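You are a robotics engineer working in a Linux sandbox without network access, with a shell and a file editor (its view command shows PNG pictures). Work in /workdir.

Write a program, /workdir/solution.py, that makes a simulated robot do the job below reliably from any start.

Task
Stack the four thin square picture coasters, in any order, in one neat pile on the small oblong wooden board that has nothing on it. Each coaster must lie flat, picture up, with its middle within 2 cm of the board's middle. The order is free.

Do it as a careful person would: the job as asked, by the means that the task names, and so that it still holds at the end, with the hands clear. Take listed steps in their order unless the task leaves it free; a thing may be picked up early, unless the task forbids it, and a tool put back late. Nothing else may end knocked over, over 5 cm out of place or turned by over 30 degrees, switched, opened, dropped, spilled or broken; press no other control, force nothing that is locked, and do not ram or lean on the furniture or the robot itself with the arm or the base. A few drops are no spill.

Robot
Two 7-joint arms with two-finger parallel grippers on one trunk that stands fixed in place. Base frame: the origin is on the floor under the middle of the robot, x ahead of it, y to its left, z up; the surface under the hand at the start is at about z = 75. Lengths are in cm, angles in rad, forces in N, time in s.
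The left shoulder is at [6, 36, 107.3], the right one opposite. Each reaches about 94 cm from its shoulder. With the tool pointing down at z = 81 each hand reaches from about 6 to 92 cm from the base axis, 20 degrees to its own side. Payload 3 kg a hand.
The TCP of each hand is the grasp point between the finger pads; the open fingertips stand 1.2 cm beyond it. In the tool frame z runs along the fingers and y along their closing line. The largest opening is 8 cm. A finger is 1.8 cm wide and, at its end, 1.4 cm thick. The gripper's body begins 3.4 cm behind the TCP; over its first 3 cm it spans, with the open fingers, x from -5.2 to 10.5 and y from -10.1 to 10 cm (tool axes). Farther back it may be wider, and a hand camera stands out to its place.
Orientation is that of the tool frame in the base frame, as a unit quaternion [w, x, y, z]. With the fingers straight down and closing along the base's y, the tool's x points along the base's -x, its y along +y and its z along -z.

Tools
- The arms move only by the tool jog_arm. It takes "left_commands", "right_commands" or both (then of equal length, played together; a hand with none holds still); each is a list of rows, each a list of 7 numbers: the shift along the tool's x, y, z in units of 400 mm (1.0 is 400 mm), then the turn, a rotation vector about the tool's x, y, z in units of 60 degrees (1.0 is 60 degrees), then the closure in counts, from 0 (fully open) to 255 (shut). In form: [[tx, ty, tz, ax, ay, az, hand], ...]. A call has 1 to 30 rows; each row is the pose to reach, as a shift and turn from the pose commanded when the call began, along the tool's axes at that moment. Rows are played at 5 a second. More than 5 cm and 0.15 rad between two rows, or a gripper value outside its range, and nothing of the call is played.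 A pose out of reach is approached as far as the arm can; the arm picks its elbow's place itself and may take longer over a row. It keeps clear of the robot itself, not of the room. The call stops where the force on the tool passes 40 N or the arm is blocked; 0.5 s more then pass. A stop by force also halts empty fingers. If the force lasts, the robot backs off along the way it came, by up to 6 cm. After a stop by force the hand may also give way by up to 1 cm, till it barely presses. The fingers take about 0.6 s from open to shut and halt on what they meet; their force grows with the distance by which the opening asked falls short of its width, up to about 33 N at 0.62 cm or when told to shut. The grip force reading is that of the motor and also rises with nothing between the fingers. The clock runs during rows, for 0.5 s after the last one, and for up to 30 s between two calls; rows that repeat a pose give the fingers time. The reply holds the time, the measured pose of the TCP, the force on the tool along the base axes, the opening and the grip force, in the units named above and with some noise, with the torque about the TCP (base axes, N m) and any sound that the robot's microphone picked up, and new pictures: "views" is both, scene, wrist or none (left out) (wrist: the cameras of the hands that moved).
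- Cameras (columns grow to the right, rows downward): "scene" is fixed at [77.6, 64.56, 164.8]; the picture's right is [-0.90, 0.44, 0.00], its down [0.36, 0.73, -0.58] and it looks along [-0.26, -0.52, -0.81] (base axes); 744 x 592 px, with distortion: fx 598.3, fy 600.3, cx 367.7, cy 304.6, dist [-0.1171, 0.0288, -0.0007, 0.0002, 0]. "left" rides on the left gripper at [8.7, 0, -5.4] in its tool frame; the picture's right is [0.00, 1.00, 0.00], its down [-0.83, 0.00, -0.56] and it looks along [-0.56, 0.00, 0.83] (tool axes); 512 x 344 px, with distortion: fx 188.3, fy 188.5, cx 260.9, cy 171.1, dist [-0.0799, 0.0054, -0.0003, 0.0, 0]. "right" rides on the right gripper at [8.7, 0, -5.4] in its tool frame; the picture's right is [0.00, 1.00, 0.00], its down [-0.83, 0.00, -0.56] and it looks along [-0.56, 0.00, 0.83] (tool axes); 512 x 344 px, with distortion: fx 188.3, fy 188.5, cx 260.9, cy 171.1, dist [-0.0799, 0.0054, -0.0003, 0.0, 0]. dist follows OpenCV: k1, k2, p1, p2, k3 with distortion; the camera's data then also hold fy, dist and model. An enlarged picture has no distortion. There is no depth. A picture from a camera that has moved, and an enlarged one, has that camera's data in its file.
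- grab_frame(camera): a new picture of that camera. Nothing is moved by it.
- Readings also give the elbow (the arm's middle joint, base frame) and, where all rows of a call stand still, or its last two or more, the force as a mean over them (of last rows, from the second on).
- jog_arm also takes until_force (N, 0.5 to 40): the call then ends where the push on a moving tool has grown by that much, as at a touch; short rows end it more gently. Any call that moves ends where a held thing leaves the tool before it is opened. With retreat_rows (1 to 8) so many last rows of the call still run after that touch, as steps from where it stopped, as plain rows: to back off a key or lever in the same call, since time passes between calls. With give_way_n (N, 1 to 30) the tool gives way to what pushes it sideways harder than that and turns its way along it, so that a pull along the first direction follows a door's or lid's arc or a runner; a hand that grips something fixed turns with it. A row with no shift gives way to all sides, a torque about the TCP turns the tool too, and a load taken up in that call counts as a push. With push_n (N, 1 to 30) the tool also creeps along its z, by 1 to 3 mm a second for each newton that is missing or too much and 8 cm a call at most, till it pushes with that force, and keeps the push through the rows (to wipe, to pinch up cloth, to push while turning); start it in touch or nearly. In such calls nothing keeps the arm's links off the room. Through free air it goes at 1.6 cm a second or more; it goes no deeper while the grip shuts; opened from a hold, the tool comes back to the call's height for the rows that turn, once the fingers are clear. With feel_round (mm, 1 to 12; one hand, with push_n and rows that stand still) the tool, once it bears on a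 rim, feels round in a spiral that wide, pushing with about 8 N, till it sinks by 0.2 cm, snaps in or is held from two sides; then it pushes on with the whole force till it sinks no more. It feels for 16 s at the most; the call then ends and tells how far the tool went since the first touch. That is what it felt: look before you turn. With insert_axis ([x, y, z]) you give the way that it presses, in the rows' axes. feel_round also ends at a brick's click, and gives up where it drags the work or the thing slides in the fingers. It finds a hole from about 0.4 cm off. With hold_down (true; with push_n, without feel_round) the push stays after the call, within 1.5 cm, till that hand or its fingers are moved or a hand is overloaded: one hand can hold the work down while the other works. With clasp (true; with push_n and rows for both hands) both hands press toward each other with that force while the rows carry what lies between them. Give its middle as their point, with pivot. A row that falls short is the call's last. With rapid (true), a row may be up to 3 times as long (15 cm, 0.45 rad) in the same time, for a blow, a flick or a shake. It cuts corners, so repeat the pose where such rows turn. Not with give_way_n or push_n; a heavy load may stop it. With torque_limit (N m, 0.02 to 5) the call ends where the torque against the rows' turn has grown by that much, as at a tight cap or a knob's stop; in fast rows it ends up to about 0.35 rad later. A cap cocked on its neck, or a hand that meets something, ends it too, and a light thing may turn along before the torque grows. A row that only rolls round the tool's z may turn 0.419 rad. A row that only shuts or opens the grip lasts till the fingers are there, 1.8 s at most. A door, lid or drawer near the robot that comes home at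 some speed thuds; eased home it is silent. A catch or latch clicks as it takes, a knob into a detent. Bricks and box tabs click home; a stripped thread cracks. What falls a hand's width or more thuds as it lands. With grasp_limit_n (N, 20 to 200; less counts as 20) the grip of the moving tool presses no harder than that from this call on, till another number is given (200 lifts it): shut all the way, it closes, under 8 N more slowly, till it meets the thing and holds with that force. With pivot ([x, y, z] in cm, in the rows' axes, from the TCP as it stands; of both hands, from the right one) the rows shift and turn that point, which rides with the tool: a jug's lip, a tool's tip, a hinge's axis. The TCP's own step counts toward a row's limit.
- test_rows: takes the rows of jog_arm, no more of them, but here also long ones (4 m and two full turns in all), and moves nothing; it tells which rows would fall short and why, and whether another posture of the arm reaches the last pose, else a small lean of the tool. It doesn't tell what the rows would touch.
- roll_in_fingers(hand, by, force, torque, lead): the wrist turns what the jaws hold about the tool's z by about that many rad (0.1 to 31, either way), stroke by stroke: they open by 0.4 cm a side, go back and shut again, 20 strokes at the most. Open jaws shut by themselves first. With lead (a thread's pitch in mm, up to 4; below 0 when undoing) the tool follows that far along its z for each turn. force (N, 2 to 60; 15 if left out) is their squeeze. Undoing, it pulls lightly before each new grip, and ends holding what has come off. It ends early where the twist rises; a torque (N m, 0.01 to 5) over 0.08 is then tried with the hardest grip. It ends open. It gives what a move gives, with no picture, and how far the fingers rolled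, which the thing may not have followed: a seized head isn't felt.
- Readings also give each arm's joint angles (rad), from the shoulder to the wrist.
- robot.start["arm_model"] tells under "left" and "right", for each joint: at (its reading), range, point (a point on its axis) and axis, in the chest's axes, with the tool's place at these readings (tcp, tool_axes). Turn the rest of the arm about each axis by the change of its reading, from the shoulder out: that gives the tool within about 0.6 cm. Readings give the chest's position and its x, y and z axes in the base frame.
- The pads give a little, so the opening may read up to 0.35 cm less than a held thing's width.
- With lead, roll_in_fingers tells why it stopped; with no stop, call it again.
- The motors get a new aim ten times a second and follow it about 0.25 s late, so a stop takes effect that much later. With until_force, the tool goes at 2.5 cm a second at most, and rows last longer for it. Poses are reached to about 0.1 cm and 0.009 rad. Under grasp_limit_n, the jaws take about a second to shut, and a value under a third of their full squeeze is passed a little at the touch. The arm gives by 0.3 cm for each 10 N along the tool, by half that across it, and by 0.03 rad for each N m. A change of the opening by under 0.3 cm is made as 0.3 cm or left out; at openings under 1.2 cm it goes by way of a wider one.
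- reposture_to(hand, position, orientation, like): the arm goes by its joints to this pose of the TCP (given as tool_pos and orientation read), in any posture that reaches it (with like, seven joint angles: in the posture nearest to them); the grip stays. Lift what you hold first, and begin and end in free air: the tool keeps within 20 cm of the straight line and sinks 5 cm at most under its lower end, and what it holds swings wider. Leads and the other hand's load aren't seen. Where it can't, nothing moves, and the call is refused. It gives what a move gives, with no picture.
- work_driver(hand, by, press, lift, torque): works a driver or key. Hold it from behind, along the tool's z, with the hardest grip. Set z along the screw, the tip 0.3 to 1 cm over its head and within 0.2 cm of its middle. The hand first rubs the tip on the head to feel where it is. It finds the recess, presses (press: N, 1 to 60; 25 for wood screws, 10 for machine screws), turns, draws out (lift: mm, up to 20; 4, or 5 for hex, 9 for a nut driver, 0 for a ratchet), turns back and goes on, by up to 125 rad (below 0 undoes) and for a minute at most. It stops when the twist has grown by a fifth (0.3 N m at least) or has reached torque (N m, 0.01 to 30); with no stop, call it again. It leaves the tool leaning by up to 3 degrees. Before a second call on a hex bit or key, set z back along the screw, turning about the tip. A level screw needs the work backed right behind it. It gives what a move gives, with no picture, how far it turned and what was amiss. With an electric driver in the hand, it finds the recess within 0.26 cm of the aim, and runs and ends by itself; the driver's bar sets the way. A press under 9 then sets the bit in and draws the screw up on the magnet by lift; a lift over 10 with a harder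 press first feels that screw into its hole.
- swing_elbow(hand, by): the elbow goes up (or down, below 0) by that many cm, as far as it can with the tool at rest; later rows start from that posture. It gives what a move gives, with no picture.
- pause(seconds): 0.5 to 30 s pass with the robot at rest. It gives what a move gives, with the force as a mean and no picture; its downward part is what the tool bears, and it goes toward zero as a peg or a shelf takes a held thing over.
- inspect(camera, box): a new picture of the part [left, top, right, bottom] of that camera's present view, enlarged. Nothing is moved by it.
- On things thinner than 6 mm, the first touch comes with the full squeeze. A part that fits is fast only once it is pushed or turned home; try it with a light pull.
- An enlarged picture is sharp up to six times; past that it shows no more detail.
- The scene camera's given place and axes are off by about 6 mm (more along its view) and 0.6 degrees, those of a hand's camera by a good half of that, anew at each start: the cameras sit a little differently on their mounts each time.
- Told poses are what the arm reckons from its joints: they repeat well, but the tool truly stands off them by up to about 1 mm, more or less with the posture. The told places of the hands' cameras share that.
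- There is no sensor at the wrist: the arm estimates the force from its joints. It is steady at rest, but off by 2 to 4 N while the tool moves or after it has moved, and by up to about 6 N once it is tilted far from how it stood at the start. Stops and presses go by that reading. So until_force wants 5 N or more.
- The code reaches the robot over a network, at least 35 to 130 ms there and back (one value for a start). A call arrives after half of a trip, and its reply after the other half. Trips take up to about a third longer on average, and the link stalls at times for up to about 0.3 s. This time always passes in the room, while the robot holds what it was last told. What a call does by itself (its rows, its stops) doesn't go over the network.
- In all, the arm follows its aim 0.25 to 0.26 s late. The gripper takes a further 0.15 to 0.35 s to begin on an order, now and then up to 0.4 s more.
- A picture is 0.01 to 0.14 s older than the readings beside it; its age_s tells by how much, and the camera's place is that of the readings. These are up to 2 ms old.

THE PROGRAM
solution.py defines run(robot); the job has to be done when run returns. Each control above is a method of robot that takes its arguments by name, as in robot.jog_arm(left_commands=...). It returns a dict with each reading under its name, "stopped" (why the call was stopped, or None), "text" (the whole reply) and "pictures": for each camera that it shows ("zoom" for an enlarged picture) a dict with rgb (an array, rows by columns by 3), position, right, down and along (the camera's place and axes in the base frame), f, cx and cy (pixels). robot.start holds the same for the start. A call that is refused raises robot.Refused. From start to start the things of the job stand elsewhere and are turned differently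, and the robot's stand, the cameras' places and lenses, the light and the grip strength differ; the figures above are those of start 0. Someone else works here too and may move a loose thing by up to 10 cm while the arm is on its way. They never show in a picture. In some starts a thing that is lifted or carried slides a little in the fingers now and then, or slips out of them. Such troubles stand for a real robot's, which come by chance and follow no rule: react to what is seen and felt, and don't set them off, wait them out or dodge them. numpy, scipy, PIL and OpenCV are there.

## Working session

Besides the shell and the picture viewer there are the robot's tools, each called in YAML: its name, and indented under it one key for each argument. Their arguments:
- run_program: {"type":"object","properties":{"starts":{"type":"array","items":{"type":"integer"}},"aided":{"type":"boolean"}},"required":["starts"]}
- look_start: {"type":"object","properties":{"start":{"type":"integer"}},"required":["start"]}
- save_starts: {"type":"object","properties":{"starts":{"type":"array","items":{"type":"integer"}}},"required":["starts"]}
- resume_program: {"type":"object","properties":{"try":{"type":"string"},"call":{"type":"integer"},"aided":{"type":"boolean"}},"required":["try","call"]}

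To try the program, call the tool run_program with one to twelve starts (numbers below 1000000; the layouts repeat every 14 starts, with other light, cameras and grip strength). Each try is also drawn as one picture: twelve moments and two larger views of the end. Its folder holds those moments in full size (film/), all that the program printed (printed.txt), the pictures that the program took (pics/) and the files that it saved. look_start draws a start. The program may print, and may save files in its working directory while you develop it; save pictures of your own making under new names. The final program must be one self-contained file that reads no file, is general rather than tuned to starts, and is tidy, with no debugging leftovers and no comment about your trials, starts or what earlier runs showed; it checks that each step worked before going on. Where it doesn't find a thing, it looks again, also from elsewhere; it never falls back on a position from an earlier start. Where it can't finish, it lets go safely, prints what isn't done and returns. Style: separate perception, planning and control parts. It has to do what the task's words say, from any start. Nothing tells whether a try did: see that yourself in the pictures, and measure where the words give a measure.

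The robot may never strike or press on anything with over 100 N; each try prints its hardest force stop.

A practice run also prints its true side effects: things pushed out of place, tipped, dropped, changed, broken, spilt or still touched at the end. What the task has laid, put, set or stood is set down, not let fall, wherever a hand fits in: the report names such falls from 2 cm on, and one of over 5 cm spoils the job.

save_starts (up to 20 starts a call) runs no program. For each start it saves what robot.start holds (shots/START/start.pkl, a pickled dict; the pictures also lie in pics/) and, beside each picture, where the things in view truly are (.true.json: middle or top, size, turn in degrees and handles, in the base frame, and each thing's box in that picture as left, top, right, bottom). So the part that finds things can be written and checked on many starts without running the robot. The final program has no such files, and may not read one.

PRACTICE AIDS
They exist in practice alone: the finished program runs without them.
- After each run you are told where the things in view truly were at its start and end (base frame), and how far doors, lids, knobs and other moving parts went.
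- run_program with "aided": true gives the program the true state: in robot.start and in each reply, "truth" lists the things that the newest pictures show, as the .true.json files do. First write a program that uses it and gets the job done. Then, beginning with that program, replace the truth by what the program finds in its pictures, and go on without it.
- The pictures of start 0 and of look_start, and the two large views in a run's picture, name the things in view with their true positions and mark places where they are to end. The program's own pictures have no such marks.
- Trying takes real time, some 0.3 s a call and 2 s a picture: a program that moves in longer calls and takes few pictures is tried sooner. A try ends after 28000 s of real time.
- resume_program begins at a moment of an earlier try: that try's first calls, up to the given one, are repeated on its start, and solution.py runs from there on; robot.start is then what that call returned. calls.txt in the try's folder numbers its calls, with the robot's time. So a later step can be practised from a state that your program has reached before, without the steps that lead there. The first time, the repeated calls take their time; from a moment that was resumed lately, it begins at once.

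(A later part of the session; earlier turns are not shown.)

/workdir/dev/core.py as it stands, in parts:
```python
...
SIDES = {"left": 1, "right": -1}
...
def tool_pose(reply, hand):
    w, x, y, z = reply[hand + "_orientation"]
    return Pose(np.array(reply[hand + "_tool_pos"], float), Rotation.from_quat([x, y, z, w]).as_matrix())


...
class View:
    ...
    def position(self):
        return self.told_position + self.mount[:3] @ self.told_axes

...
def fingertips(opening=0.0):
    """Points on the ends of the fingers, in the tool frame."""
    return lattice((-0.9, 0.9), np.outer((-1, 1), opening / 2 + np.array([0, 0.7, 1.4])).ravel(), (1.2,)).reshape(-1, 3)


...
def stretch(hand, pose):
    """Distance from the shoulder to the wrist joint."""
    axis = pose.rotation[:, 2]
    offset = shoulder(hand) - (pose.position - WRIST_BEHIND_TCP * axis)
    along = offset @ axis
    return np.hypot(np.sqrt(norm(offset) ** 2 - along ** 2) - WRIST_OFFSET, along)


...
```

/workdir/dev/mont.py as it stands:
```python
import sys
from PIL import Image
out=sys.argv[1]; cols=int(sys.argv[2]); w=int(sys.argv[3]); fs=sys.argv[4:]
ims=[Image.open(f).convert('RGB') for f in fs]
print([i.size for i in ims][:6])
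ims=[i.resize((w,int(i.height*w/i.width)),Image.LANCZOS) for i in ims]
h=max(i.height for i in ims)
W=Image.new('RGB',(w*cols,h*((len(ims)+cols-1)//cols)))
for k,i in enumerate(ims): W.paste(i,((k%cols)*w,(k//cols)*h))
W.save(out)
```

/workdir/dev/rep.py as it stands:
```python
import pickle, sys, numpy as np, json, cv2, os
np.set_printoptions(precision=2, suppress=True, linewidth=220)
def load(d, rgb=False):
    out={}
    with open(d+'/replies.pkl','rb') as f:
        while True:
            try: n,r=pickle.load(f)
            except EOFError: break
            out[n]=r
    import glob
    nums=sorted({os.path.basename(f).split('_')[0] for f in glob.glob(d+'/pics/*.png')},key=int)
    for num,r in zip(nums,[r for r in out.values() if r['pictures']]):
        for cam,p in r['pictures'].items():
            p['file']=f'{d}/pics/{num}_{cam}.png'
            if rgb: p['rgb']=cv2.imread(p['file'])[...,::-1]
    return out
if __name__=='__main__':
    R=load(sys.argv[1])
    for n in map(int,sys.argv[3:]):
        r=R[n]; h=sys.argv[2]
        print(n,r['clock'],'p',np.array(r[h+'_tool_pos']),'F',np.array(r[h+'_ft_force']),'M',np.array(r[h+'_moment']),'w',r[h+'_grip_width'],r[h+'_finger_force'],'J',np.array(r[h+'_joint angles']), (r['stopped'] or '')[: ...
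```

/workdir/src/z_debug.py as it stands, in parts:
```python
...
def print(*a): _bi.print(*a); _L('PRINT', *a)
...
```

run_program:
  starts: [58,61,62,63,64,65,66,67,68,69,74,78]
  aided: true

```text
start 58: the program ran to its end; ended at 187 s after 66 calls; force stops 0; side effects: none; picture: runs/015_start58/film.png
truly, at the start (base frame, cm): coaster middle [58.7, -42.4, 75.2], turned 48.0 degrees; fruit board middle [70.8, 0.2, 75.6], turned 151.0 degrees; coaster middle [52.2, 36.6, 75.2], turned -114.0 degrees; coaster middle [52.4, -23.4, 75.2], turned -71.0 degrees; coaster middle [68.6, 17.5, 75.2], turned 7.0 degrees; table sponge middle [78.5, -42.0, 76.7]; lid middle [92.0, -39.0, 84.9], turned -100.0 degrees; damson jam jar middle [92.0, -39.0, 80.1], turned -100.0 degrees; orange middle [88.3, 42.1, 79.2], turned 134.0 degrees; apple middle [82.2, 49.5, 78.9], turned 132.0 degrees
truly, at the end (base frame, cm): coaster middle [70.8, 0.2, 77.9], turned -30.0 degrees; fruit board middle [70.8, 0.2, 75.6], turned 151.0 degrees; coaster middle [70.6, 0.3, 77.4], turned -119.0 degrees; coaster middle [70.8, 0.2, 76.9], turned -119.0 degrees; coaster middle [70.8, 0.2, 76.4], turned -30.0 degrees; table sponge middle [78.5, -42.0, 76.7]; apple middle [82.2, 49.5, 78.9], turned 132.0 degrees; lid middle [92.0, -39.0, 84.9], turned -100.0 degrees; orange middle [88.3, 42.1, 79.2], turned 134.0 degrees; speckled bowl middle [88.2, 47.5, 79.1], turned 90.0 degrees; damson jam jar middle [92.0, -39.0, 80.1], turned -100.0 degrees; cream jug middle [82.6, -62.2, 81.0], turned 150.0 degrees; clementine middle [92.9, 47.0, 78.2], turned 129.0 degrees; lemon middle [92.8, 53.6, 78.5], turned 124.0 degrees
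4 of 4 coasters are stacked on the board.

start 61: the program ran to its end; ended at 303 s after 95 calls; force stops 0; side effects: none; picture: runs/015_start61/film.png
truly, at the start (base frame, cm): coaster middle [63.4, -27.3, 75.2], turned 159.0 degrees; fruit board middle [59.4, -1.4, 75.6], turned 16.0 degrees; coaster middle [52.3, 18.4, 75.2], turned -8.0 degrees; coaster middle [86.8, -17.6, 75.2], turned 77.0 degrees; coaster middle [87.4, 6.3, 75.2], turned 118.0 degrees; table sponge middle [78.5, -32.0, 76.7]; lid middle [92.0, -29.0, 84.9], turned -100.0 degrees; damson jam jar middle [92.0, -29.0, 80.1], turned -100.0 degrees; orange middle [88.3, 52.1, 79.2], turned 134.0 degrees; apple middle [82.2, 59.5, 78.9], turned 132.0 degrees
truly, at the end (base frame, cm): coaster middle [59.4, -1.4, 76.9], turned -163.0 degrees; fruit board middle [59.4, -1.4, 75.6], turned 16.0 degrees; coaster middle [59.2, -1.4, 76.4], turned 16.0 degrees; coaster middle [59.6, -1.3, 77.9], turned 107.0 degrees; coaster middle [59.4, -1.2, 77.4], turned 110.0 degrees; table sponge middle [78.5, -32.0, 76.7]; cream jug middle [82.6, -52.2, 81.0], turned 150.0 degrees; lid middle [92.0, -29.0, 84.9], turned -100.0 degrees; apple middle [82.2, 59.5, 78.9], turned 132.0 degrees; orange middle [88.3, 52.1, 79.2], turned 134.0 degrees; damson jam jar middle [92.0, -29.0, 80.1], turned -100.0 degrees; speckled bowl middle [88.2, 57.5, 79.1], turned 90.0 degrees; shell dish middle [94.0, -41.0, 76.5], turned 90.0 degrees
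Setback: the board is not seen where it was
Setback: a coaster is not seen where it is expected
4 of 4 coasters are stacked on the board.

start 62: the program ran to its end; ended at 301 s after 102 calls; force stops 1, the hardest at 40 N; side effects: none; picture: runs/015_start62/film.png
truly, at the start (base frame, cm): coaster middle [46.8, -29.7, 75.2], turned -28.0 degrees; fruit board middle [51.9, 1.9, 75.6], turned 178.0 degrees; coaster middle [51.8, 40.8, 75.2], turned 166.0 degrees; coaster middle [63.4, -41.2, 75.2], turned -100.0 degrees; coaster middle [88.0, 20.3, 75.2], turned 135.0 degrees; orange middle [83.3, 42.1, 79.2], turned 134.0 degrees; apple middle [77.2, 49.5, 78.9], turned 132.0 degrees; table sponge middle [73.5, -42.0, 76.7]; speckled bowl middle [83.2, 47.5, 79.1], turned 90.0 degrees; clementine middle [87.9, 47.0, 78.2], turned 129.0 degrees; lid middle [87.0, -39.0, 84.9], turned -100.0 degrees; damson jam jar middle [87.0, -39.0, 80.1], turned -100.0 degrees; lemon middle [87.8, 53.6, 78.5], turned 124.0 degrees
truly, at the end (base frame, cm): coaster middle [51.7, 1.8, 76.4], turned -2.0 degrees; fruit board middle [51.9, 1.9, 75.6], turned 178.0 degrees; coaster middle [51.8, 1.8, 76.9], turned 177.0 degrees; coaster middle [51.6, 1.8, 77.9], turned -93.0 degrees; coaster middle [51.7, 1.8, 77.4], turned 179.0 degrees; table sponge middle [73.5, -42.0, 76.7]; apple middle [77.2, 49.5, 78.9], turned 132.0 degrees; lid middle [87.0, -39.0, 84.9], turned -100.0 degrees; orange middle [83.3, 42.1, 79.2], turned 134.0 degrees; speckled bowl middle [83.2, 47.5, 79.1], turned 90.0 degrees; damson jam jar middle [87.0, -39.0, 80.1], turned -100.0 degrees; clementine middle [87.9, 47.0, 78.2], turned 129.0 degrees; cream jug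 middle [77.6, -62.2, 81.0], turned 150.0 degrees; lemon middle [87.8, 53.6, 78.5], turned 124.0 degrees; shell dish middle [89.0, -51.0, 76.5], turned 90.0 degrees
Setback: a coaster lies 1.9 cm from where it is expected
Setback: a move ended early: stopped in row 8 (right hand): the force on the tool passed its limit at 40 N (the readings are from after the stop); the commanded pose is now the measured one
4 of 4 coasters are stacked on the board.

start 63: the program ran to its end; ended at 220 s after 69 calls; force stops 0; side effects: none; picture: runs/015_start63/film.png
truly, at the start (base frame, cm): coaster middle [56.4, -13.0, 75.2], turned 3.0 degrees; fruit board middle [73.6, -3.1, 75.6], turned 3.0 degrees; coaster middle [60.3, 17.8, 75.2], turned -59.0 degrees; coaster middle [77.5, -17.1, 75.2], turned -171.0 degrees; coaster middle [83.1, 26.0, 75.2], turned -36.0 degrees; table sponge middle [78.5, -37.0, 76.7]; lid middle [92.0, -34.0, 84.9], turned -100.0 degrees; damson jam jar middle [92.0, -34.0, 80.1], turned -100.0 degrees; apple middle [82.2, 54.5, 78.9], turned 132.0 degrees; orange middle [88.3, 47.1, 79.2], turned 134.0 degrees; speckled bowl middle [88.2, 52.5, 79.1], turned 90.0 degrees
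truly, at the end (base frame, cm): coaster middle [73.8, -3.2, 76.9], turned 3.0 degrees; fruit board middle [73.6, -3.1, 75.6], turned 3.0 degrees; coaster middle [73.7, -3.2, 76.4], turned -87.0 degrees; coaster middle [73.8, -3.2, 77.4], turned -178.0 degrees; coaster middle [73.8, -3.2, 77.9], turned 5.0 degrees; table sponge middle [78.5, -37.0, 76.7]; lid middle [92.0, -34.0, 84.9], turned -100.0 degrees; apple middle [82.2, 54.5, 78.9], turned 132.0 degrees; orange middle [88.3, 47.1, 79.2], turned 134.0 degrees; cream jug middle [82.6, -57.2, 81.0], turned 150.0 degrees; damson jam jar middle [92.0, -34.0, 80.1], turned -100.0 degrees; speckled bowl middle [88.2, 52.5, 79.1], turned 90.0 degrees; clementine middle [92.9, 52.0, 78.2], turned 129.0 degrees; shell dish middle [94.0, -46.0, 76.5], turned 90.0 degrees
Setback: a coaster lies 5.4 cm from where it is expected
4 of 4 coasters are stacked on the board.

start 64: the program ran to its end; ended at 243 s after 80 calls; force stops 0; side effects: none; picture: runs/015_start64/film.png
truly, at the start (base frame, cm): coaster middle [41.8, -41.6, 75.2], turned -70.0 degrees; fruit board middle [83.8, 3.8, 75.6], turned 143.0 degrees; coaster middle [45.4, 38.4, 75.2], turned -139.0 degrees; coaster middle [66.7, -14.7, 75.2], turned -22.0 degrees; coaster middle [47.9, 22.6, 75.2], turned 142.0 degrees; table sponge middle [68.5, -37.0, 76.7]; lid middle [82.0, -34.0, 84.9], turned -100.0 degrees; damson jam jar middle [82.0, -34.0, 80.1], turned -100.0 degrees; apple middle [72.2, 54.5, 78.9], turned 132.0 degrees; orange middle [78.3, 47.1, 79.2], turned 134.0 degrees
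truly, at the end (base frame, cm): coaster middle [83.9, 3.7, 77.9], turned -127.0 degrees; fruit board middle [83.8, 3.8, 75.6], turned 143.0 degrees; coaster middle [84.0, 3.7, 77.4], turned 143.0 degrees; coaster middle [84.0, 3.7, 76.4], turned -36.0 degrees; coaster middle [83.9, 3.8, 76.9], turned 144.0 degrees; table sponge middle [68.5, -37.0, 76.7]; lid middle [82.0, -34.0, 84.9], turned -100.0 degrees; orange middle [78.3, 47.1, 79.2], turned 134.0 degrees; apple middle [72.2, 54.5, 78.9], turned 132.0 degrees; damson jam jar middle [82.0, -34.0, 80.1], turned -100.0 degrees; cream jug middle [72.6, -57.2, 81.0], turned 150.0 degrees; speckled bowl middle [78.2, 52.5, 79.1], turned 90.0 degrees; clementine middle [82.9, 52.0, 78.2], turned 129.0 degrees; shell dish middle [84.0, -46.0, 76.5], turned 90.0 degrees; lemon middle [82.8, 58.6, 78.5], turned 124.0 degrees; walnut middle [95.3, -43.0, 76.3], turned -117.0 degrees
4 of 4 coasters are stacked on the board.

start 65: the program ran to its end; ended at 270 s after 86 calls; force stops 0; side effects: none; picture: runs/015_start65/film.png
truly, at the start (base frame, cm): coaster middle [83.6, -28.1, 75.2], turned -79.0 degrees; fruit board middle [84.9, 0.3, 75.6], turned 15.0 degrees; coaster middle [48.2, 22.3, 75.2], turned -31.0 degrees; coaster middle [60.7, -43.5, 75.2], turned 29.0 degrees; coaster middle [64.1, -1.7, 75.2], turned 6.0 degrees; table sponge middle [73.5, -42.0, 76.7]; lid middle [87.0, -39.0, 84.9], turned -100.0 degrees
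truly, at the end (base frame, cm): coaster middle [84.8, 0.4, 77.4], turned -73.0 degrees; fruit board middle [84.9, 0.3, 75.6], turned 15.0 degrees; coaster middle [85.0, 0.5, 76.9], turned 18.0 degrees; coaster middle [85.0, 0.5, 77.9], turned 18.0 degrees; coaster middle [84.9, 0.5, 76.4], turned 19.0 degrees; table sponge middle [73.5, -42.0, 76.7]; apple middle [77.2, 49.5, 78.9], turned 132.0 degrees; lid middle [87.0, -39.0, 84.9], turned -100.0 degrees; orange middle [83.3, 42.1, 79.2], turned 134.0 degrees; speckled bowl middle [83.2, 47.5, 79.1], turned 90.0 degrees; damson jam jar middle [87.0, -39.0, 80.1], turned -100.0 degrees; clementine middle [87.9, 47.0, 78.2], turned 129.0 degrees; cream jug middle [77.6, -62.2, 81.0], turned 150.0 degrees; lemon middle [87.8, 53.6, 78.5], turned 124.0 degrees; shell dish middle [89.0, -51.0, 76.5], turned 90.0 degrees
4 of 4 coasters are stacked on the board.

start 66: the program ran to its end; ended at 243 s after 82 calls; force stops 0; side effects: none; picture: runs/015_start66/film.png
truly, at the start (base frame, cm): coaster middle [64.7, -12.1, 75.2], turned 79.0 degrees; fruit board middle [52.7, 12.9, 75.6], turned 132.0 degrees; coaster middle [51.1, 36.2, 75.2], turned -65.0 degrees; coaster middle [80.2, -14.7, 75.2], turned 176.0 degrees; coaster middle [79.7, 12.8, 75.2], turned -48.0 degrees; lid middle [87.0, -29.0, 84.9], turned -100.0 degrees; table sponge middle [73.5, -32.0, 76.7]; damson jam jar middle [87.0, -29.0, 80.1], turned -100.0 degrees; shell dish middle [89.0, -41.0, 76.5], turned 90.0 degrees; walnut middle [101.2, -27.7, 76.3], turned -17.0 degrees; cream jug middle [77.6, -52.2, 81.0], turned 150.0 degrees
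truly, at the end (base frame, cm): coaster middle [52.6, 12.9, 76.4], turned 132.0 degrees; fruit board middle [52.7, 12.9, 75.6], turned 132.0 degrees; coaster middle [52.6, 13.0, 77.9], turned -47.0 degrees; coaster middle [52.7, 12.9, 77.4], turned -137.0 degrees; coaster middle [52.7, 12.9, 76.9], turned -48.0 degrees; table sponge middle [73.5, -32.0, 76.7]; lid middle [87.0, -29.0, 84.9], turned -100.0 degrees; cream jug middle [77.6, -52.2, 81.0], turned 150.0 degrees; orange middle [83.4, 52.1, 79.2], turned 134.0 degrees; damson jam jar middle [87.0, -29.0, 80.1], turned -100.0 degrees; speckled bowl middle [83.2, 57.5, 79.1], turned 90.0 degrees; shell dish middle [89.0, -41.0, 76.5], turned 90.0 degrees; clementine middle [87.9, 56.9, 78.2], turned 129.0 degrees
Setback: a coaster lies 2.7 cm from where it is expected
Setback: a coaster is not seen where it is expected
4 of 4 coasters are stacked on the board.

start 67: the program ran to its end; ended at 333 s after 104 calls; force stops 0; side effects: none; picture: runs/015_start67/film.png
truly, at the start (base frame, cm): coaster middle [53.9, -9.7, 75.2], turned -170.0 degrees; fruit board middle [59.1, 11.3, 75.6], turned -56.0 degrees; coaster middle [46.0, 43.4, 75.2], turned -13.0 degrees; coaster middle [68.7, -9.0, 75.2], turned -85.0 degrees; coaster middle [91.3, 29.1, 75.2], turned 29.0 degrees; table sponge middle [73.5, -32.0, 76.7]; lid middle [87.0, -29.0, 84.9], turned -100.0 degrees; orange middle [83.3, 52.1, 79.2], turned 134.0 degrees; apple middle [77.2, 59.5, 78.9], turned 132.0 degrees; damson jam jar middle [87.0, -29.0, 80.1], turned -100.0 degrees; speckled bowl middle [83.2, 57.5, 79.1], turned 90.0 degrees
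truly, at the end (base frame, cm): coaster middle [58.9, 11.2, 76.4], turned -145.0 degrees; fruit board middle [59.1, 11.3, 75.6], turned -56.0 degrees; coaster middle [59.1, 11.2, 77.9], turned 34.0 degrees; coaster middle [58.9, 11.1, 76.9], turned -56.0 degrees; coaster middle [58.9, 11.2, 77.4], turned 37.0 degrees; table sponge middle [73.5, -32.0, 76.7]; lid middle [87.0, -29.0, 84.9], turned -100.0 degrees; cream jug middle [77.6, -52.2, 81.0], turned 150.0 degrees; orange middle [83.3, 52.1, 79.2], turned 134.0 degrees; damson jam jar middle [87.0, -29.0, 80.1], turned -100.0 degrees; apple middle [77.2, 59.5, 78.9], turned 132.0 degrees; speckled bowl middle [83.2, 57.5, 79.1], turned 90.0 degrees; shell dish middle [89.0, -41.0, 76.5], turned 90.0 degrees; clementine middle [87.9, 57.0, 78.2], turned 129.0 degrees
Setback: a coaster lies 1.9 cm from where it is expected
Setback: a coaster is not seen where it is expected
4 of 4 coasters are stacked on the board.

start 68: the program ran to its end; ended at 206 s after 71 calls; force stops 1, the hardest at 40 N; side effects: none; picture: runs/015_start68/film.png
truly, at the start (base frame, cm): coaster middle [50.5, -32.3, 75.2], turned 107.0 degrees; fruit board middle [65.9, -0.3, 75.6], turned -7.0 degrees; coaster middle [46.3, 17.8, 75.2], turned -106.0 degrees; coaster middle [60.2, -17.1, 75.2], turned 79.0 degrees; coaster middle [66.4, 20.2, 75.2], turned -39.0 degrees; table sponge middle [73.5, -37.0, 76.7]; lid middle [87.0, -34.0, 84.9], turned -100.0 degrees; orange middle [83.3, 47.1, 79.2], turned 134.0 degrees; damson jam jar middle [87.0, -34.0, 80.1], turned -100.0 degrees; apple middle [77.2, 54.5, 78.9], turned 132.0 degrees; speckled bowl middle [83.2, 52.5, 79.1], turned 90.0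 degrees; clementine middle [87.9, 52.0, 78.2], turned 129.0 degrees; cream jug middle [77.6, -57.2, 81.0], turned 150.0 degrees; shell dish middle [89.0, -46.0, 76.5], turned 90.0 degrees
truly, at the end (base frame, cm): coaster middle [65.9, -0.4, 77.9], turned 83.0 degrees; fruit board middle [65.9, -0.3, 75.6], turned -7.0 degrees; coaster middle [65.8, -0.4, 77.4], turned -98.0 degrees; coaster middle [66.0, -0.4, 76.4], turned 83.0 degrees; coaster middle [65.9, -0.4, 76.9], turned -7.0 degrees; table sponge middle [73.5, -37.0, 76.7]; lid middle [87.0, -34.0, 84.9], turned -100.0 degrees; apple middle [77.2, 54.5, 78.9], turned 132.0 degrees; orange middle [83.3, 47.1, 79.2], turned 134.0 degrees; cream jug middle [77.6, -57.2, 81.0], turned 150.0 degrees; damson jam jar middle [87.0, -34.0, 80.1], turned -100.0 degrees; speckled bowl middle [83.2, 52.5, 79.1], turned 90.0 degrees; clementine middle [87.9, 52.0, 78.2], turned 129.0 degrees; shell dish middle [89.0, -46.0, 76.5], turned 90.0 degrees; lemon middle [87.8, 58.6, 78.5], turned 124.0 degrees
Setback: a move ended early: stopped in row 8 (right hand): the force on the tool passed its limit at 40 N (the readings are from after the stop); the commanded pose is now the measured one
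4 of 4 coasters are stacked on the board.

start 69: the program ran to its end; ended at 282 s after 90 calls; force stops 0; side effects: none; picture: runs/015_start69/film.png
truly, at the start (base frame, cm): coaster middle [65.5, -42.0, 75.2], turned 69.0 degrees; fruit board middle [71.2, 12.0, 75.6], turned 180.0 degrees; coaster middle [52.2, 48.0, 75.2], turned -120.0 degrees; coaster middle [63.2, -28.6, 75.2], turned 99.0 degrees; coaster middle [89.3, 33.0, 75.2], turned -96.0 degrees; table sponge middle [78.5, -32.0, 76.7]; orange middle [88.4, 52.1, 79.2], turned 134.0 degrees; apple middle [82.2, 59.4, 78.9], turned 132.0 degrees
truly, at the end (base frame, cm): coaster middle [71.2, 12.1, 76.9], turned 91.0 degrees; fruit board middle [71.2, 12.0, 75.6], turned 180.0 degrees; coaster middle [71.1, 12.0, 77.4], turned -90.0 degrees; coaster middle [71.4, 12.0, 76.4], turned 90.0 degrees; coaster middle [71.1, 11.9, 77.9], turned -90.0 degrees; table sponge middle [78.5, -32.0, 76.7]; cream jug middle [82.6, -52.2, 81.0], turned 150.0 degrees; lid middle [92.0, -29.0, 84.9], turned -100.0 degrees; apple middle [82.2, 59.4, 78.9], turned 132.0 degrees; orange middle [88.4, 52.1, 79.2], turned 134.0 degrees; damson jam jar middle [92.0, -29.0, 80.1], turned -100.0 degrees; speckled bowl middle [88.2, 57.5, 79.1], turned 90.0 degrees; shell dish middle [94.0, -41.0, 76.5], turned 90.0 degrees
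4 of 4 coasters are stacked on the board.

start 74: the program ran to its end; ended at 297 s after 99 calls; force stops 2, the hardest at 40 N; side effects: none; picture: runs/015_start74/film.png
truly, at the start (base frame, cm): coaster middle [45.4, -10.9, 75.2], turned -1.0 degrees; fruit board middle [79.6, -6.6, 75.6], turned -170.0 degrees; coaster middle [40.8, 27.0, 75.2], turned -98.0 degrees; coaster middle [60.9, -26.0, 75.2], turned -177.0 degrees; coaster middle [46.4, 1.6, 75.2], turned -100.0 degrees; orange middle [73.4, 42.1, 79.2], turned 134.0 degrees; apple middle [67.2, 49.4, 78.9], turned 132.0 degrees; speckled bowl middle [73.2, 47.5, 79.1], turned 90.0 degrees; clementine middle [77.9, 46.9, 78.2], turned 129.0 degrees; table sponge middle [63.5, -42.0, 76.7]; lid middle [77.0, -39.0, 84.9], turned -100.0 degrees; lemon middle [77.8, 53.6, 78.5], turned 124.0 degrees; damson jam jar middle [77.0, -39.0, 80.1], turned -100.0 degrees
truly, at the end (base frame, cm): coaster middle [79.7, -6.7, 76.9], turned 11.0 degrees; fruit board middle [79.6, -6.6, 75.6], turned -169.0 degrees; coaster middle [79.6, -6.8, 77.9], turned -79.0 degrees; coaster middle [79.8, -6.8, 77.4], turned -170.0 degrees; coaster middle [79.6, -6.7, 76.4], turned -79.0 degrees; lid middle [77.0, -39.0, 84.9], turned -100.0 degrees; table sponge middle [63.5, -42.0, 76.7]; orange middle [73.4, 42.1, 79.2], turned 134.0 degrees; apple middle [67.2, 49.4, 78.9], turned 132.0 degrees; damson jam jar middle [77.0, -39.0, 80.1], turned -100.0 degrees; speckled bowl middle [73.2, 47.5, 79.1], turned 90.0 degrees; clementine middle [77.9, 46.9, 78.2], turned 129.0 degrees; lemon middle [77.8, 53.6, 78.5], turned 124.0 degrees; cream jug middle [67.6, -62.2, 81.0], turned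 150.0 degrees; shell dish middle [79.0, -51.0, 76.5], turned 90.0 degrees; walnut middle [91.2, -37.7, 76.3], turned -17.0 degrees
Setback: a move ended early: stopped in row 12 (right hand): the force on the tool passed its limit at 40 N (the readings are from after the stop); the commanded pose is now the measured one
Setback: a move ended early: stopped in row 14 (left hand): the force on the tool passed its limit at 40 N (the readings are from after the stop); the commanded pose is now the measured one
4 of 4 coasters are stacked on the board.

start 78: the program ran to its end; ended at 301 s after 99 calls; force stops 0; side effects: none; picture: runs/015_start78/film.png
truly, at the start (base frame, cm): coaster middle [41.8, -41.6, 75.2], turned -70.0 degrees; fruit board middle [83.8, 3.8, 75.6], turned 143.0 degrees; coaster middle [45.4, 38.4, 75.2], turned -139.0 degrees; coaster middle [66.7, -14.7, 75.2], turned -22.0 degrees; coaster middle [47.9, 22.6, 75.2], turned 142.0 degrees; table sponge middle [68.5, -37.0, 76.7]; lid middle [82.0, -34.0, 84.9], turned -100.0 degrees; damson jam jar middle [82.0, -34.0, 80.1], turned -100.0 degrees; cream jug middle [72.6, -57.2, 81.0], turned 150.0 degrees; orange middle [78.3, 47.1, 79.2], turned 134.0 degrees; shell dish middle [84.0, -46.0, 76.5], turned 90.0 degrees; apple middle [72.2, 54.5, 78.9], turned 132.0 degrees
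truly, at the end (base frame, cm): coaster middle [84.1, 3.6, 77.9], turned -126.0 degrees; fruit board middle [83.8, 3.8, 75.6], turned 143.0 degrees; coaster middle [84.1, 3.5, 77.4], turned 143.0 degrees; coaster middle [83.9, 3.5, 76.4], turned -37.0 degrees; coaster middle [84.0, 3.6, 76.9], turned 145.0 degrees; table sponge middle [68.5, -37.0, 76.7]; lid middle [82.0, -34.0, 84.9], turned -100.0 degrees; orange middle [78.3, 47.1, 79.2], turned 134.0 degrees; apple middle [72.2, 54.5, 78.9], turned 132.0 degrees; damson jam jar middle [82.0, -34.0, 80.1], turned -100.0 degrees; cream jug middle [72.6, -57.2, 81.0], turned 150.0 degrees; speckled bowl middle [78.2, 52.5, 79.1], turned 90.0 degrees; clementine middle [82.9, 52.0, 78.2], turned 129.0 degrees; shell dish middle [84.0, -46.0, 76.5], turned 90.0 degrees; walnut middle [95.3, -43.0, 76.3], turned -117.0 degrees
Setback: a fingertip stands on something
Setback: the board is not seen where it was
Setback: the coaster is not seen on the middle of the board
4 of 4 coasters are stacked on the board.
```

```bash
cd /workdir; cat > dev/sb.py <<'E'
import sys,re
# show the step that led to each setback
for d in sys.argv[1:]:
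    L=open(d+'/log.txt').read().split('\n')
    for i,l in enumerate(L):
        if 'PRINT Setback' in l:
            j=max(k for k in range(i) if re.search(r'\] (SLIDE|STACK|SURVEY|SHOVE)',L[k]))
            print('==',d,l[:110]); last=None
            for x in L[j:i]:
                if 'TRUTH' in x:
                    it=set(re.findall(r'[cf]\[.*?\] y\S+ t\S+',x))
                    if last is not None and it-last: print(x[:12],'  TRUTH new',*(it-last))
                    last=it|(last or set())
                elif 'raised' in x and ('slide' in x or 'stack' in x): pass
                elif 'find_slabs' in x: print(x[:12],'  find',x[x.index('->'):][:140])
                elif 'track_coaster' in x: pass
                else: print(x[:150])
E
python3 dev/sb.py runs/015_start*
```

```text
== runs/015_start61 [ 29  93.5] PRINT Setback: the board is not seen where it was
[ 18  59.5] STACK S([ 63.42 -27.23] -21 z75.00 s0.98) Clasp([ 63.42 -27.23] -21 lean 15 back 3.4)
[ 19  66.4]    find -> [S([ 63.47 -27.33] -22 z75.00 s0.76)] 
[ 20  67.8]    find -> [S([ 63.43 -27.44] -24 z75.00 s0.67)] 
[ 23  71.5]   feel_table 75.00 -> None lag [-0.02  0.    0.2 ] [-0.01  0.06  0.23]
[ 24  73.8]    TRUTH new c[63.5, -27.3, 75.2] y-21 t0
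[ 24  73.8]   close 75.00 -> None lag [0.25 0.32 0.  ] [-0.02 -0.28 -0.04]
[ 25  80.6]    TRUTH new c[59.4, -1.5, 78.1] y18 t3
[ 26  81.4]    TRUTH new c[59.4, -1.3, 78.1] y18 t3
[ 26  81.4]   carry S([59.43 -1.41] 16 z76.70 s0.00) 78.20 -> None lag [ 0.01  0.29 -0.08] [ 0.08 -0.29 -0.07]
[ 26  81.4]    find -> [] 
[ 26  81.4]   track_board 3 views -> None S([59.43 -1.41] 16 z75.00 s0.99)
[ 27  87.5]    TRUTH new c[63.5, -27.3, 78.0] y-21 t6
[ 27  87.5]   carry Clasp([ 63.43 -27.44] -24 lean 15 back 3.4) 78.20 -> None lag [ 0.23  0.3  -0.02] [-0.11 -0.29 -0.05]
[ 28  90.5]    TRUTH new c[63.5, -27.4, 75.3] y-22 t0
== runs/015_start61 [ 82 268.2] PRINT Setback: a coaster is not seen where it is expected
[ 80 260.8] STACK S([ 66.51 -15.79] -13 z75.00 s0.86) Clasp([ 66.51 -15.79] -13 lean 10 back 3.0)
[ 81 266.7]    find -> [S([ 66.75 -15.93] -15 z75.00 s0.73)] 
[ 82 268.2]    find -> [S([56.25 -3.59] 19 z75.00 s0.73)] 
== runs/015_start62 [  9  38.2] PRINT Setback: a coaster lies 1.9 cm from where it is expected
[  7  26.3] SLIDE S([ 46.71 -29.88] -28 z75.00 s0.95) Push(right [62.29  0.   -0.  ] spot [0. 0.] shift [10.  8.])
[  8  36.7]    find -> [S([ 46.84 -29.76] -28 z75.00 s0.98)] 
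[  9  38.2]    TRUTH new c[48.4, -26.8, 75.3] y-28 t0
[  9  38.2]    find -> [S([ 47.71 -28.08] -27 z75.00 s0.97)] 
== runs/015_start62 [ 22  73.5] PRINT Setback: a move ended early: stopped in row 8 (right hand): the force on the tool passed its
[ 17  62.8] STACK S([ 56.16 -21.45] -27 z75.00 s0.93) Clasp([ 56.16 -21.45] -27 lean 0 back 1.4)
[ 18  68.8]    find -> [S([ 56.22 -21.55] -26 z75.00 s0.80)] 
[ 19  70.4]    find -> [S([ 56.13 -21.59] -25 z75.00 s0.96)] 
[ 22  73.5] NOTE jog_arm stopped in row 8 (right hand): the force on the tool passed its limit at 40 N (the readings are from after the stop); the com
[ 22  73.5]   feel_table raised a move ended early: stopped in row 8 (right hand): the force on the tool passed its limit at 40 N (the readings are fr
== runs/015_start63 [  9  39.9] PRINT Setback: a coaster lies 5.4 cm from where it is expected
[  7  26.6] STACK S([ 56.51 -13.08] 3 z75.00 s0.96) Clasp([ 56.51 -13.08] 3 lean 0 back 1.4)
[  8  38.3]    find -> [S([ 56.39 -13.05] 4 z75.00 s0.98)] 
[  9  39.9]    TRUTH new c[55.5, -19.0, 75.2] y5 t0
[  9  39.9]    find -> [S([ 55.58 -18.38] 5 z75.00 s0.97)] 
== runs/015_start66 [ 40 126.9] PRINT Setback: a coaster lies 2.7 cm from where it is expected
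[ 38 117.9] SLIDE S([ 80.17 -14.57] -3 z75.00 s0.88) Drag(right [165.    -5.18 -19.32] spot [0. 0.] shift [-3. 10.])
[ 39 125.5]    find -> [S([ 80.23 -14.76] -3 z75.00 s0.88)] 
[ 40 126.9]    TRUTH new c[76.3, -13.5, 75.2] y-4 t0
[ 40 126.9]    find -> [S([ 77.61 -14.03] -3 z75.00 s0.95)] 
== runs/015_start66 [ 44 140.2] PRINT Setback: a coaster is not seen where it is expected
[ 42 132.1] SLIDE S([ 71.18 -11.89] -5 z75.00 s0.84) Push(right [175.24   0.    -0.  ] spot [0. 0.] shift [-4.  0.])
[ 43 138.7]    find -> [S([ 71.16 -11.95] -4 z75.00 s0.86)] 
[ 44 140.2]    find -> [] 
== runs/015_start67 [  9  39.1] PRINT Setback: a coaster lies 1.9 cm from where it is expected
[  7  26.2] STACK S([53.88 -9.87] 10 z75.00 s0.97) Clasp([53.88 -9.87] 10 lean 0 back 1.4)
[  8  37.6]    find -> [S([53.98 -9.92] 10 z75.00 s0.94)] 
[  9  39.1]    TRUTH new c[52.0, -12.4, 75.2] y10 t0
[  9  39.1]    find -> [S([ 52.63 -11.2 ] 11 z75.00 s0.83)] 
== runs/015_start67 [ 70 226.0] PRINT Setback: a coaster is not seen where it is expected
[ 69 220.3] SLIDE S([45.96 43.55] -13 z75.00 s0.92) Push(left [-23.66   0.    -0.  ] spot [0. 0.] shift [ 22.64 -19.69])
[ 70 226.0]    find -> [] 
== runs/015_start68 [ 58 167.4] PRINT Setback: a move ended early: stopped in row 8 (right hand): the force on the tool passed its
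[ 53 155.7] STACK S([ 50.01 -25.95] 15 z75.00 s0.98) Clasp([ 50.01 -25.95] 15 lean 0 back 1.4)
[ 54 161.9]    find -> [S([ 50.03 -26.07] 15 z75.00 s0.98)] 
[ 55 163.6]    find -> [S([ 50.05 -26.11] 14 z75.00 s0.96)] 
[ 58 167.4] NOTE jog_arm stopped in row 8 (right hand): the force on the tool passed its limit at 40 N (the readings are from after the stop); the com
[ 58 167.4]   feel_table raised a move ended early: stopped in row 8 (right hand): the force on the tool passed its limit at 40 N (the readings are fr
== runs/015_start74 [ 28  93.6] PRINT Setback: a move ended early: stopped in row 12 (right hand): the force on the tool passed it
[ 25  83.6] SLIDE S([ 45.33 -11.11] -1 z75.00 s0.97) Push(right [38.8  0.  -0. ] spot [0. 0.] shift [8. 7.])
[ 26  89.2]    find -> [S([ 45.49 -11.06] -1 z75.00 s0.98)] 
[ 27  90.6]    find -> [S([ 45.46 -11.01] -1 z75.00 s0.97)] 
[ 28  93.6] NOTE jog_arm stopped in row 12 (right hand): the force on the tool passed its limit at 40 N (the readings are from after the stop); the co
== runs/015_start74 [ 78 235.8] PRINT Setback: a move ended early: stopped in row 14 (left hand): the force on the tool passed its
[ 74 221.6] SLIDE S([40.96 26.8 ] -7 z75.00 s0.85) Push(left [-7.34  0.   -0.  ] spot [0. 0.] shift [17. -9.])
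[ 75 227.9]    find -> [S([40.91 26.89] -7 z75.00 s0.96)] 
[ 76 229.4]    find -> [S([40.82 26.88] -7 z75.00 s0.97)] 
[ 78 235.8] NOTE jog_arm stopped in row 14 (left hand): the force on the tool passed its limit at 40 N (the readings are from after the stop); the com
[ 78 235.8]    TRUTH new c[45.3, 26.0, 75.2] y-7 t0
== runs/015_start78 [ 12  42.6] PRINT Setback: a fingertip stands on something
[  7  26.7] STACK S([ 66.82 -14.72] -20 z75.00 s0.80) Clasp([ 66.82 -14.72] -20 lean 20 back 3.6)
[  8  37.7]    find -> [S([ 66.77 -14.56] -21 z75.00 s0.87)] 
[  9  39.2]    find -> [S([ 66.45 -14.58] -25 z75.00 s0.80)] 
[ 11  40.2]    TRUTH new c[69.4, -9.0, 75.2] y-20 t0
[ 12  42.6]    TRUTH new c[70.0, -7.8, 75.2] y-20 t0
[ 12  42.6]   feel_table raised a fingertip stands on something lag [ 0.03 -0.02  0.69] [-0.01  0.02  0.21]
== runs/015_start78 [ 62 187.3] PRINT Setback: the board is not seen where it was
[ 50 151.9] STACK S([61.61 20.85] 41 z75.00 s0.86) Clasp([61.61 20.85] 41 lean 20 back 3.6)
[ 51 157.3]    find -> [S([61.58 20.65] 42 z75.00 s0.90)] 
[ 52 158.8]    find -> [S([61.46 20.58] 42 z75.00 s0.83)] 
[ 55 162.3]   feel_table 75.00 -> None lag [ 0.   -0.05  0.22] [-0.06  0.02  0.18]
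[ 56 164.7]    TRUTH new c[61.8, 20.6, 75.3] y42 t0
[ 56 164.7]   close 75.00 -> None lag [-0.07  0.14  0.01] [ 0.37 -0.34 -0.02]
[ 57 171.4]    TRUTH new c[81.1, 5.9, 78.6] y-25 t2
[ 58 173.3]    TRUTH new c[84.2, 3.6, 78.6] y-36 t3
[ 58 173.3]   carry S([83.86  3.68] -37 z77.20 s0.00) 78.70 -> None lag [0.22 0.34 0.07] [-0.07 -0.28 -0.13]
[ 58 173.3]    find -> [] 
[ 58 173.3]   track_board 3 views -> None S([83.86  3.68] -37 z75.00 s0.94)
[ 59 180.2]    TRUTH new c[61.9, 20.5, 78.3] y41 t7
[ 60 181.0]    TRUTH new c[61.8, 20.6, 78.3] y41 t7
[ 60 181.0]   carry Clasp([61.46 20.58] 42 lean 20 back 3.6) 78.70 -> None lag [-0.05  0.18 -0.07] [ 0.34 -0.31 -0.04]
[ 62 187.3]    TRUTH new c[61.7, 20.7, 75.2] y42 t0
== runs/015_start78 [ 79 241.1] PRINT Setback: the coaster is not seen on the middle of the board
[ 69 212.9] STACK S([61.82 20.56] 42 z75.00 s0.88) Clasp([61.82 20.56] 42 lean 20 back 3.6)
[ 70 219.8]    find -> [S([61.66 20.5 ] 42 z75.00 s0.95)] 
[ 71 221.3]    find -> [S([61.63 20.4 ] 42 z75.00 s0.84)] 
[ 74 224.7]   feel_table 75.00 -> None lag [ 0.08 -0.03  0.2 ] [-0.01 -0.02  0.18]
[ 75 227.1]    TRUTH new c[62.0, 20.5, 75.3] y42 t0
[ 75 227.1]   close 75.00 -> None lag [-0.02  0.16 -0.04] [ 0.32 -0.38  0.05]
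[ 76 234.0]    TRUTH new c[81.2, 6.0, 78.7] y-25 t2
[ 77 236.2]    TRUTH new c[84.2, 3.7, 78.6] y-36 t3
[ 77 236.2]   carry S([83.86  3.68] -37 z77.20 s0.00) 78.70 -> None lag [0.23 0.38 0.03] [-0.06 -0.21 -0.09]
[ 77 236.2]   track_board 3 views -> 0.00 S([83.86  3.68] -37 z75.00 s0.94)
[ 78 238.1]    TRUTH new c[84.3, 3.6, 77.5] y-36 t1 c[84.0, 3.6, 77.0] y-35 t0
[ 79 241.1]    TRUTH new c[84.1, 3.5, 77.4] y-37 t0 c[84.0, 3.6, 76.9] y-35 t0
[ 79 241.1]    find -> [] 
[ 79 241.1]   track_board 2 views -> None S([83.86  3.68] -37 z75.00 s0.94)
```

```bash
cd /workdir && cat > dev/t8.py <<'E'
import sys,glob,re; sys.path.insert(0,'/workdir/dev')
from rep import *
from core import *
rows=[]
for d in sorted(glob.glob('runs/01[45]_*')):
    R=load(d); log=open(d+'/log.txt').read()
    for m in re.finditer(r'\[ *(\d+) [ \d.]+\]   feel_table (\S+)',log):
        r=R[int(m[1])]
        for h in SIDES:
            p=tool_pose(r,h); tip=p.position[2]+(fingertips()@p.rotation[2]).min()
            if m[2]=='raised': print(d,h,'stretch %.1f tip %.2f'%(stretch(h,p),tip),np.array(r[h+'_ft_force']),np.array(r[h+'_joint angles']))
            else: rows.append([stretch(h,p),tip,r[h+'_ft_force'][2],SIDES[h],np.degrees(np.arccos(-p.rotation[2,2]))])
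rows=np.array(rows); print(len(rows)); print(np.percentile(rows,[0,5,25,50,75,95,100],axis=0))
for lo,hi in((0,7),(7,13),(13,18),(18,30)):
    k=(rows[:,4]>lo)&(rows[:,4]<hi); print(lo,hi,k.sum(),rows[k,1].mean(),rows[k,1].std())
for d,n,h in(('runs/015_start74',28,'right'),('runs/015_start74',77,'left'),('runs/015_start74',78,'left')):
    r=load(d)[n]; p=tool_pose(r,h); print(p.position,stretch(h,p),r[h+'_ft_force'],r[h+'_joint angles'],r[h+'_grip_width'])
fs=[]
for d,n in(('runs/015_start61',26),('runs/015_start61',82),('runs/015_start66',44),('runs/015_start67',70),('runs/015_start78',58),('runs/015_start78',79)):
    fs+=[p['file'] for c,p in load(d)[n]['pictures'].items()]
import os; os.system('python3 dev/mont.py my/m.png 4 450 '+' '.join(fs)); print(fs)
E
python3 dev/t8.py
```

```text
[(744, 592), (512, 344), (512, 344), (512, 344), (512, 344), (512, 344)]
runs/015_start62 left stretch 65.5 tip 75.04 [1.  1.4 1. ] [ 0.16  1.29  0.91  1.26 -0.96  1.02 -0.86]
runs/015_start62 right stretch 39.7 tip 74.99 [-0.2 -0.4 -0.2] [-0.59  0.6   0.61  2.39 -0.86  0.33 -0.38]
runs/015_start68 left stretch 60.6 tip 75.07 [-1.2 -2.4 -0.3] [ 0.28  1.1   0.78  1.55 -0.94  0.81  0.08]
runs/015_start68 right stretch 38.8 tip 75.02 [1.2 0.5 0.2] [-0.97  0.72  0.85  2.4  -1.06  0.51 -1.06]
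runs/015_start78 left stretch 60.8 tip 75.47 [-2.9  4.  13.4] [-0.06  1.19  0.82  1.49 -1.29  0.62 -0.69]
runs/015_start78 right stretch 45.0 tip 74.99 [ 1.1 -0.4  6.3] [-0.5   0.81  0.74  2.1  -1.62  0.56  0.36]
132
[[37.86 74.92  0.9  -1.    4.68]
 [38.92 74.96  2.35 -1.    4.79]
 [41.93 74.98  4.3  -1.    4.97]
 [53.99 75.01  5.4   0.   11.12]
 [63.16 75.03  6.2   1.   20.24]
 [66.9  75.05  7.7   1.   20.66]
 [68.2  75.07  9.1   1.   20.86]]
0 7 52 75.02442227745703 0.035072761494593006
7 13 22 75.0101158785346 0.029659412466833047
13 18 24 74.99463746818682 0.01821443531133548
18 30 34 74.99280233936847 0.022732137400667294
[ 40.23 -15.66  76.24] 32.668636620785925 [-2.0, -0.2, -0.7] [-1.77, -0.48, 2.517, 2.587, 1.072, 0.314, -0.92] 4.0
[34.58 30.16 76.22] 22.862729812851825 [-3.6, 0.0, 14.1] [-1.92, -0.386, 2.48, 2.817, 1.504, 0.234, -1.031] 3.98
[39.65 27.38 76.23] 27.870284746588332 [0.5, 1.1, 1.0] [-1.878, -0.464, 2.419, 2.698, 1.311, 0.311, -0.829] 4.0
['runs/015_start61/pics/034_scene.png', 'runs/015_start61/pics/034_right.png', 'runs/015_start61/pics/034_left.png', 'runs/015_start61/pics/103_right.png', 'runs/015_start61/pics/103_left.png', 'runs/015_start66/pics/057_right.png', 'runs/015_start67/pics/089_left.png', 'runs/015_start78/pics/074_scene.png', 'runs/015_start78/pics/074_right.png', 'runs/015_start78/pics/074_left.png', 'runs/015_start78/pics/098_right.png', 'runs/015_start78/pics/098_left.png']
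```

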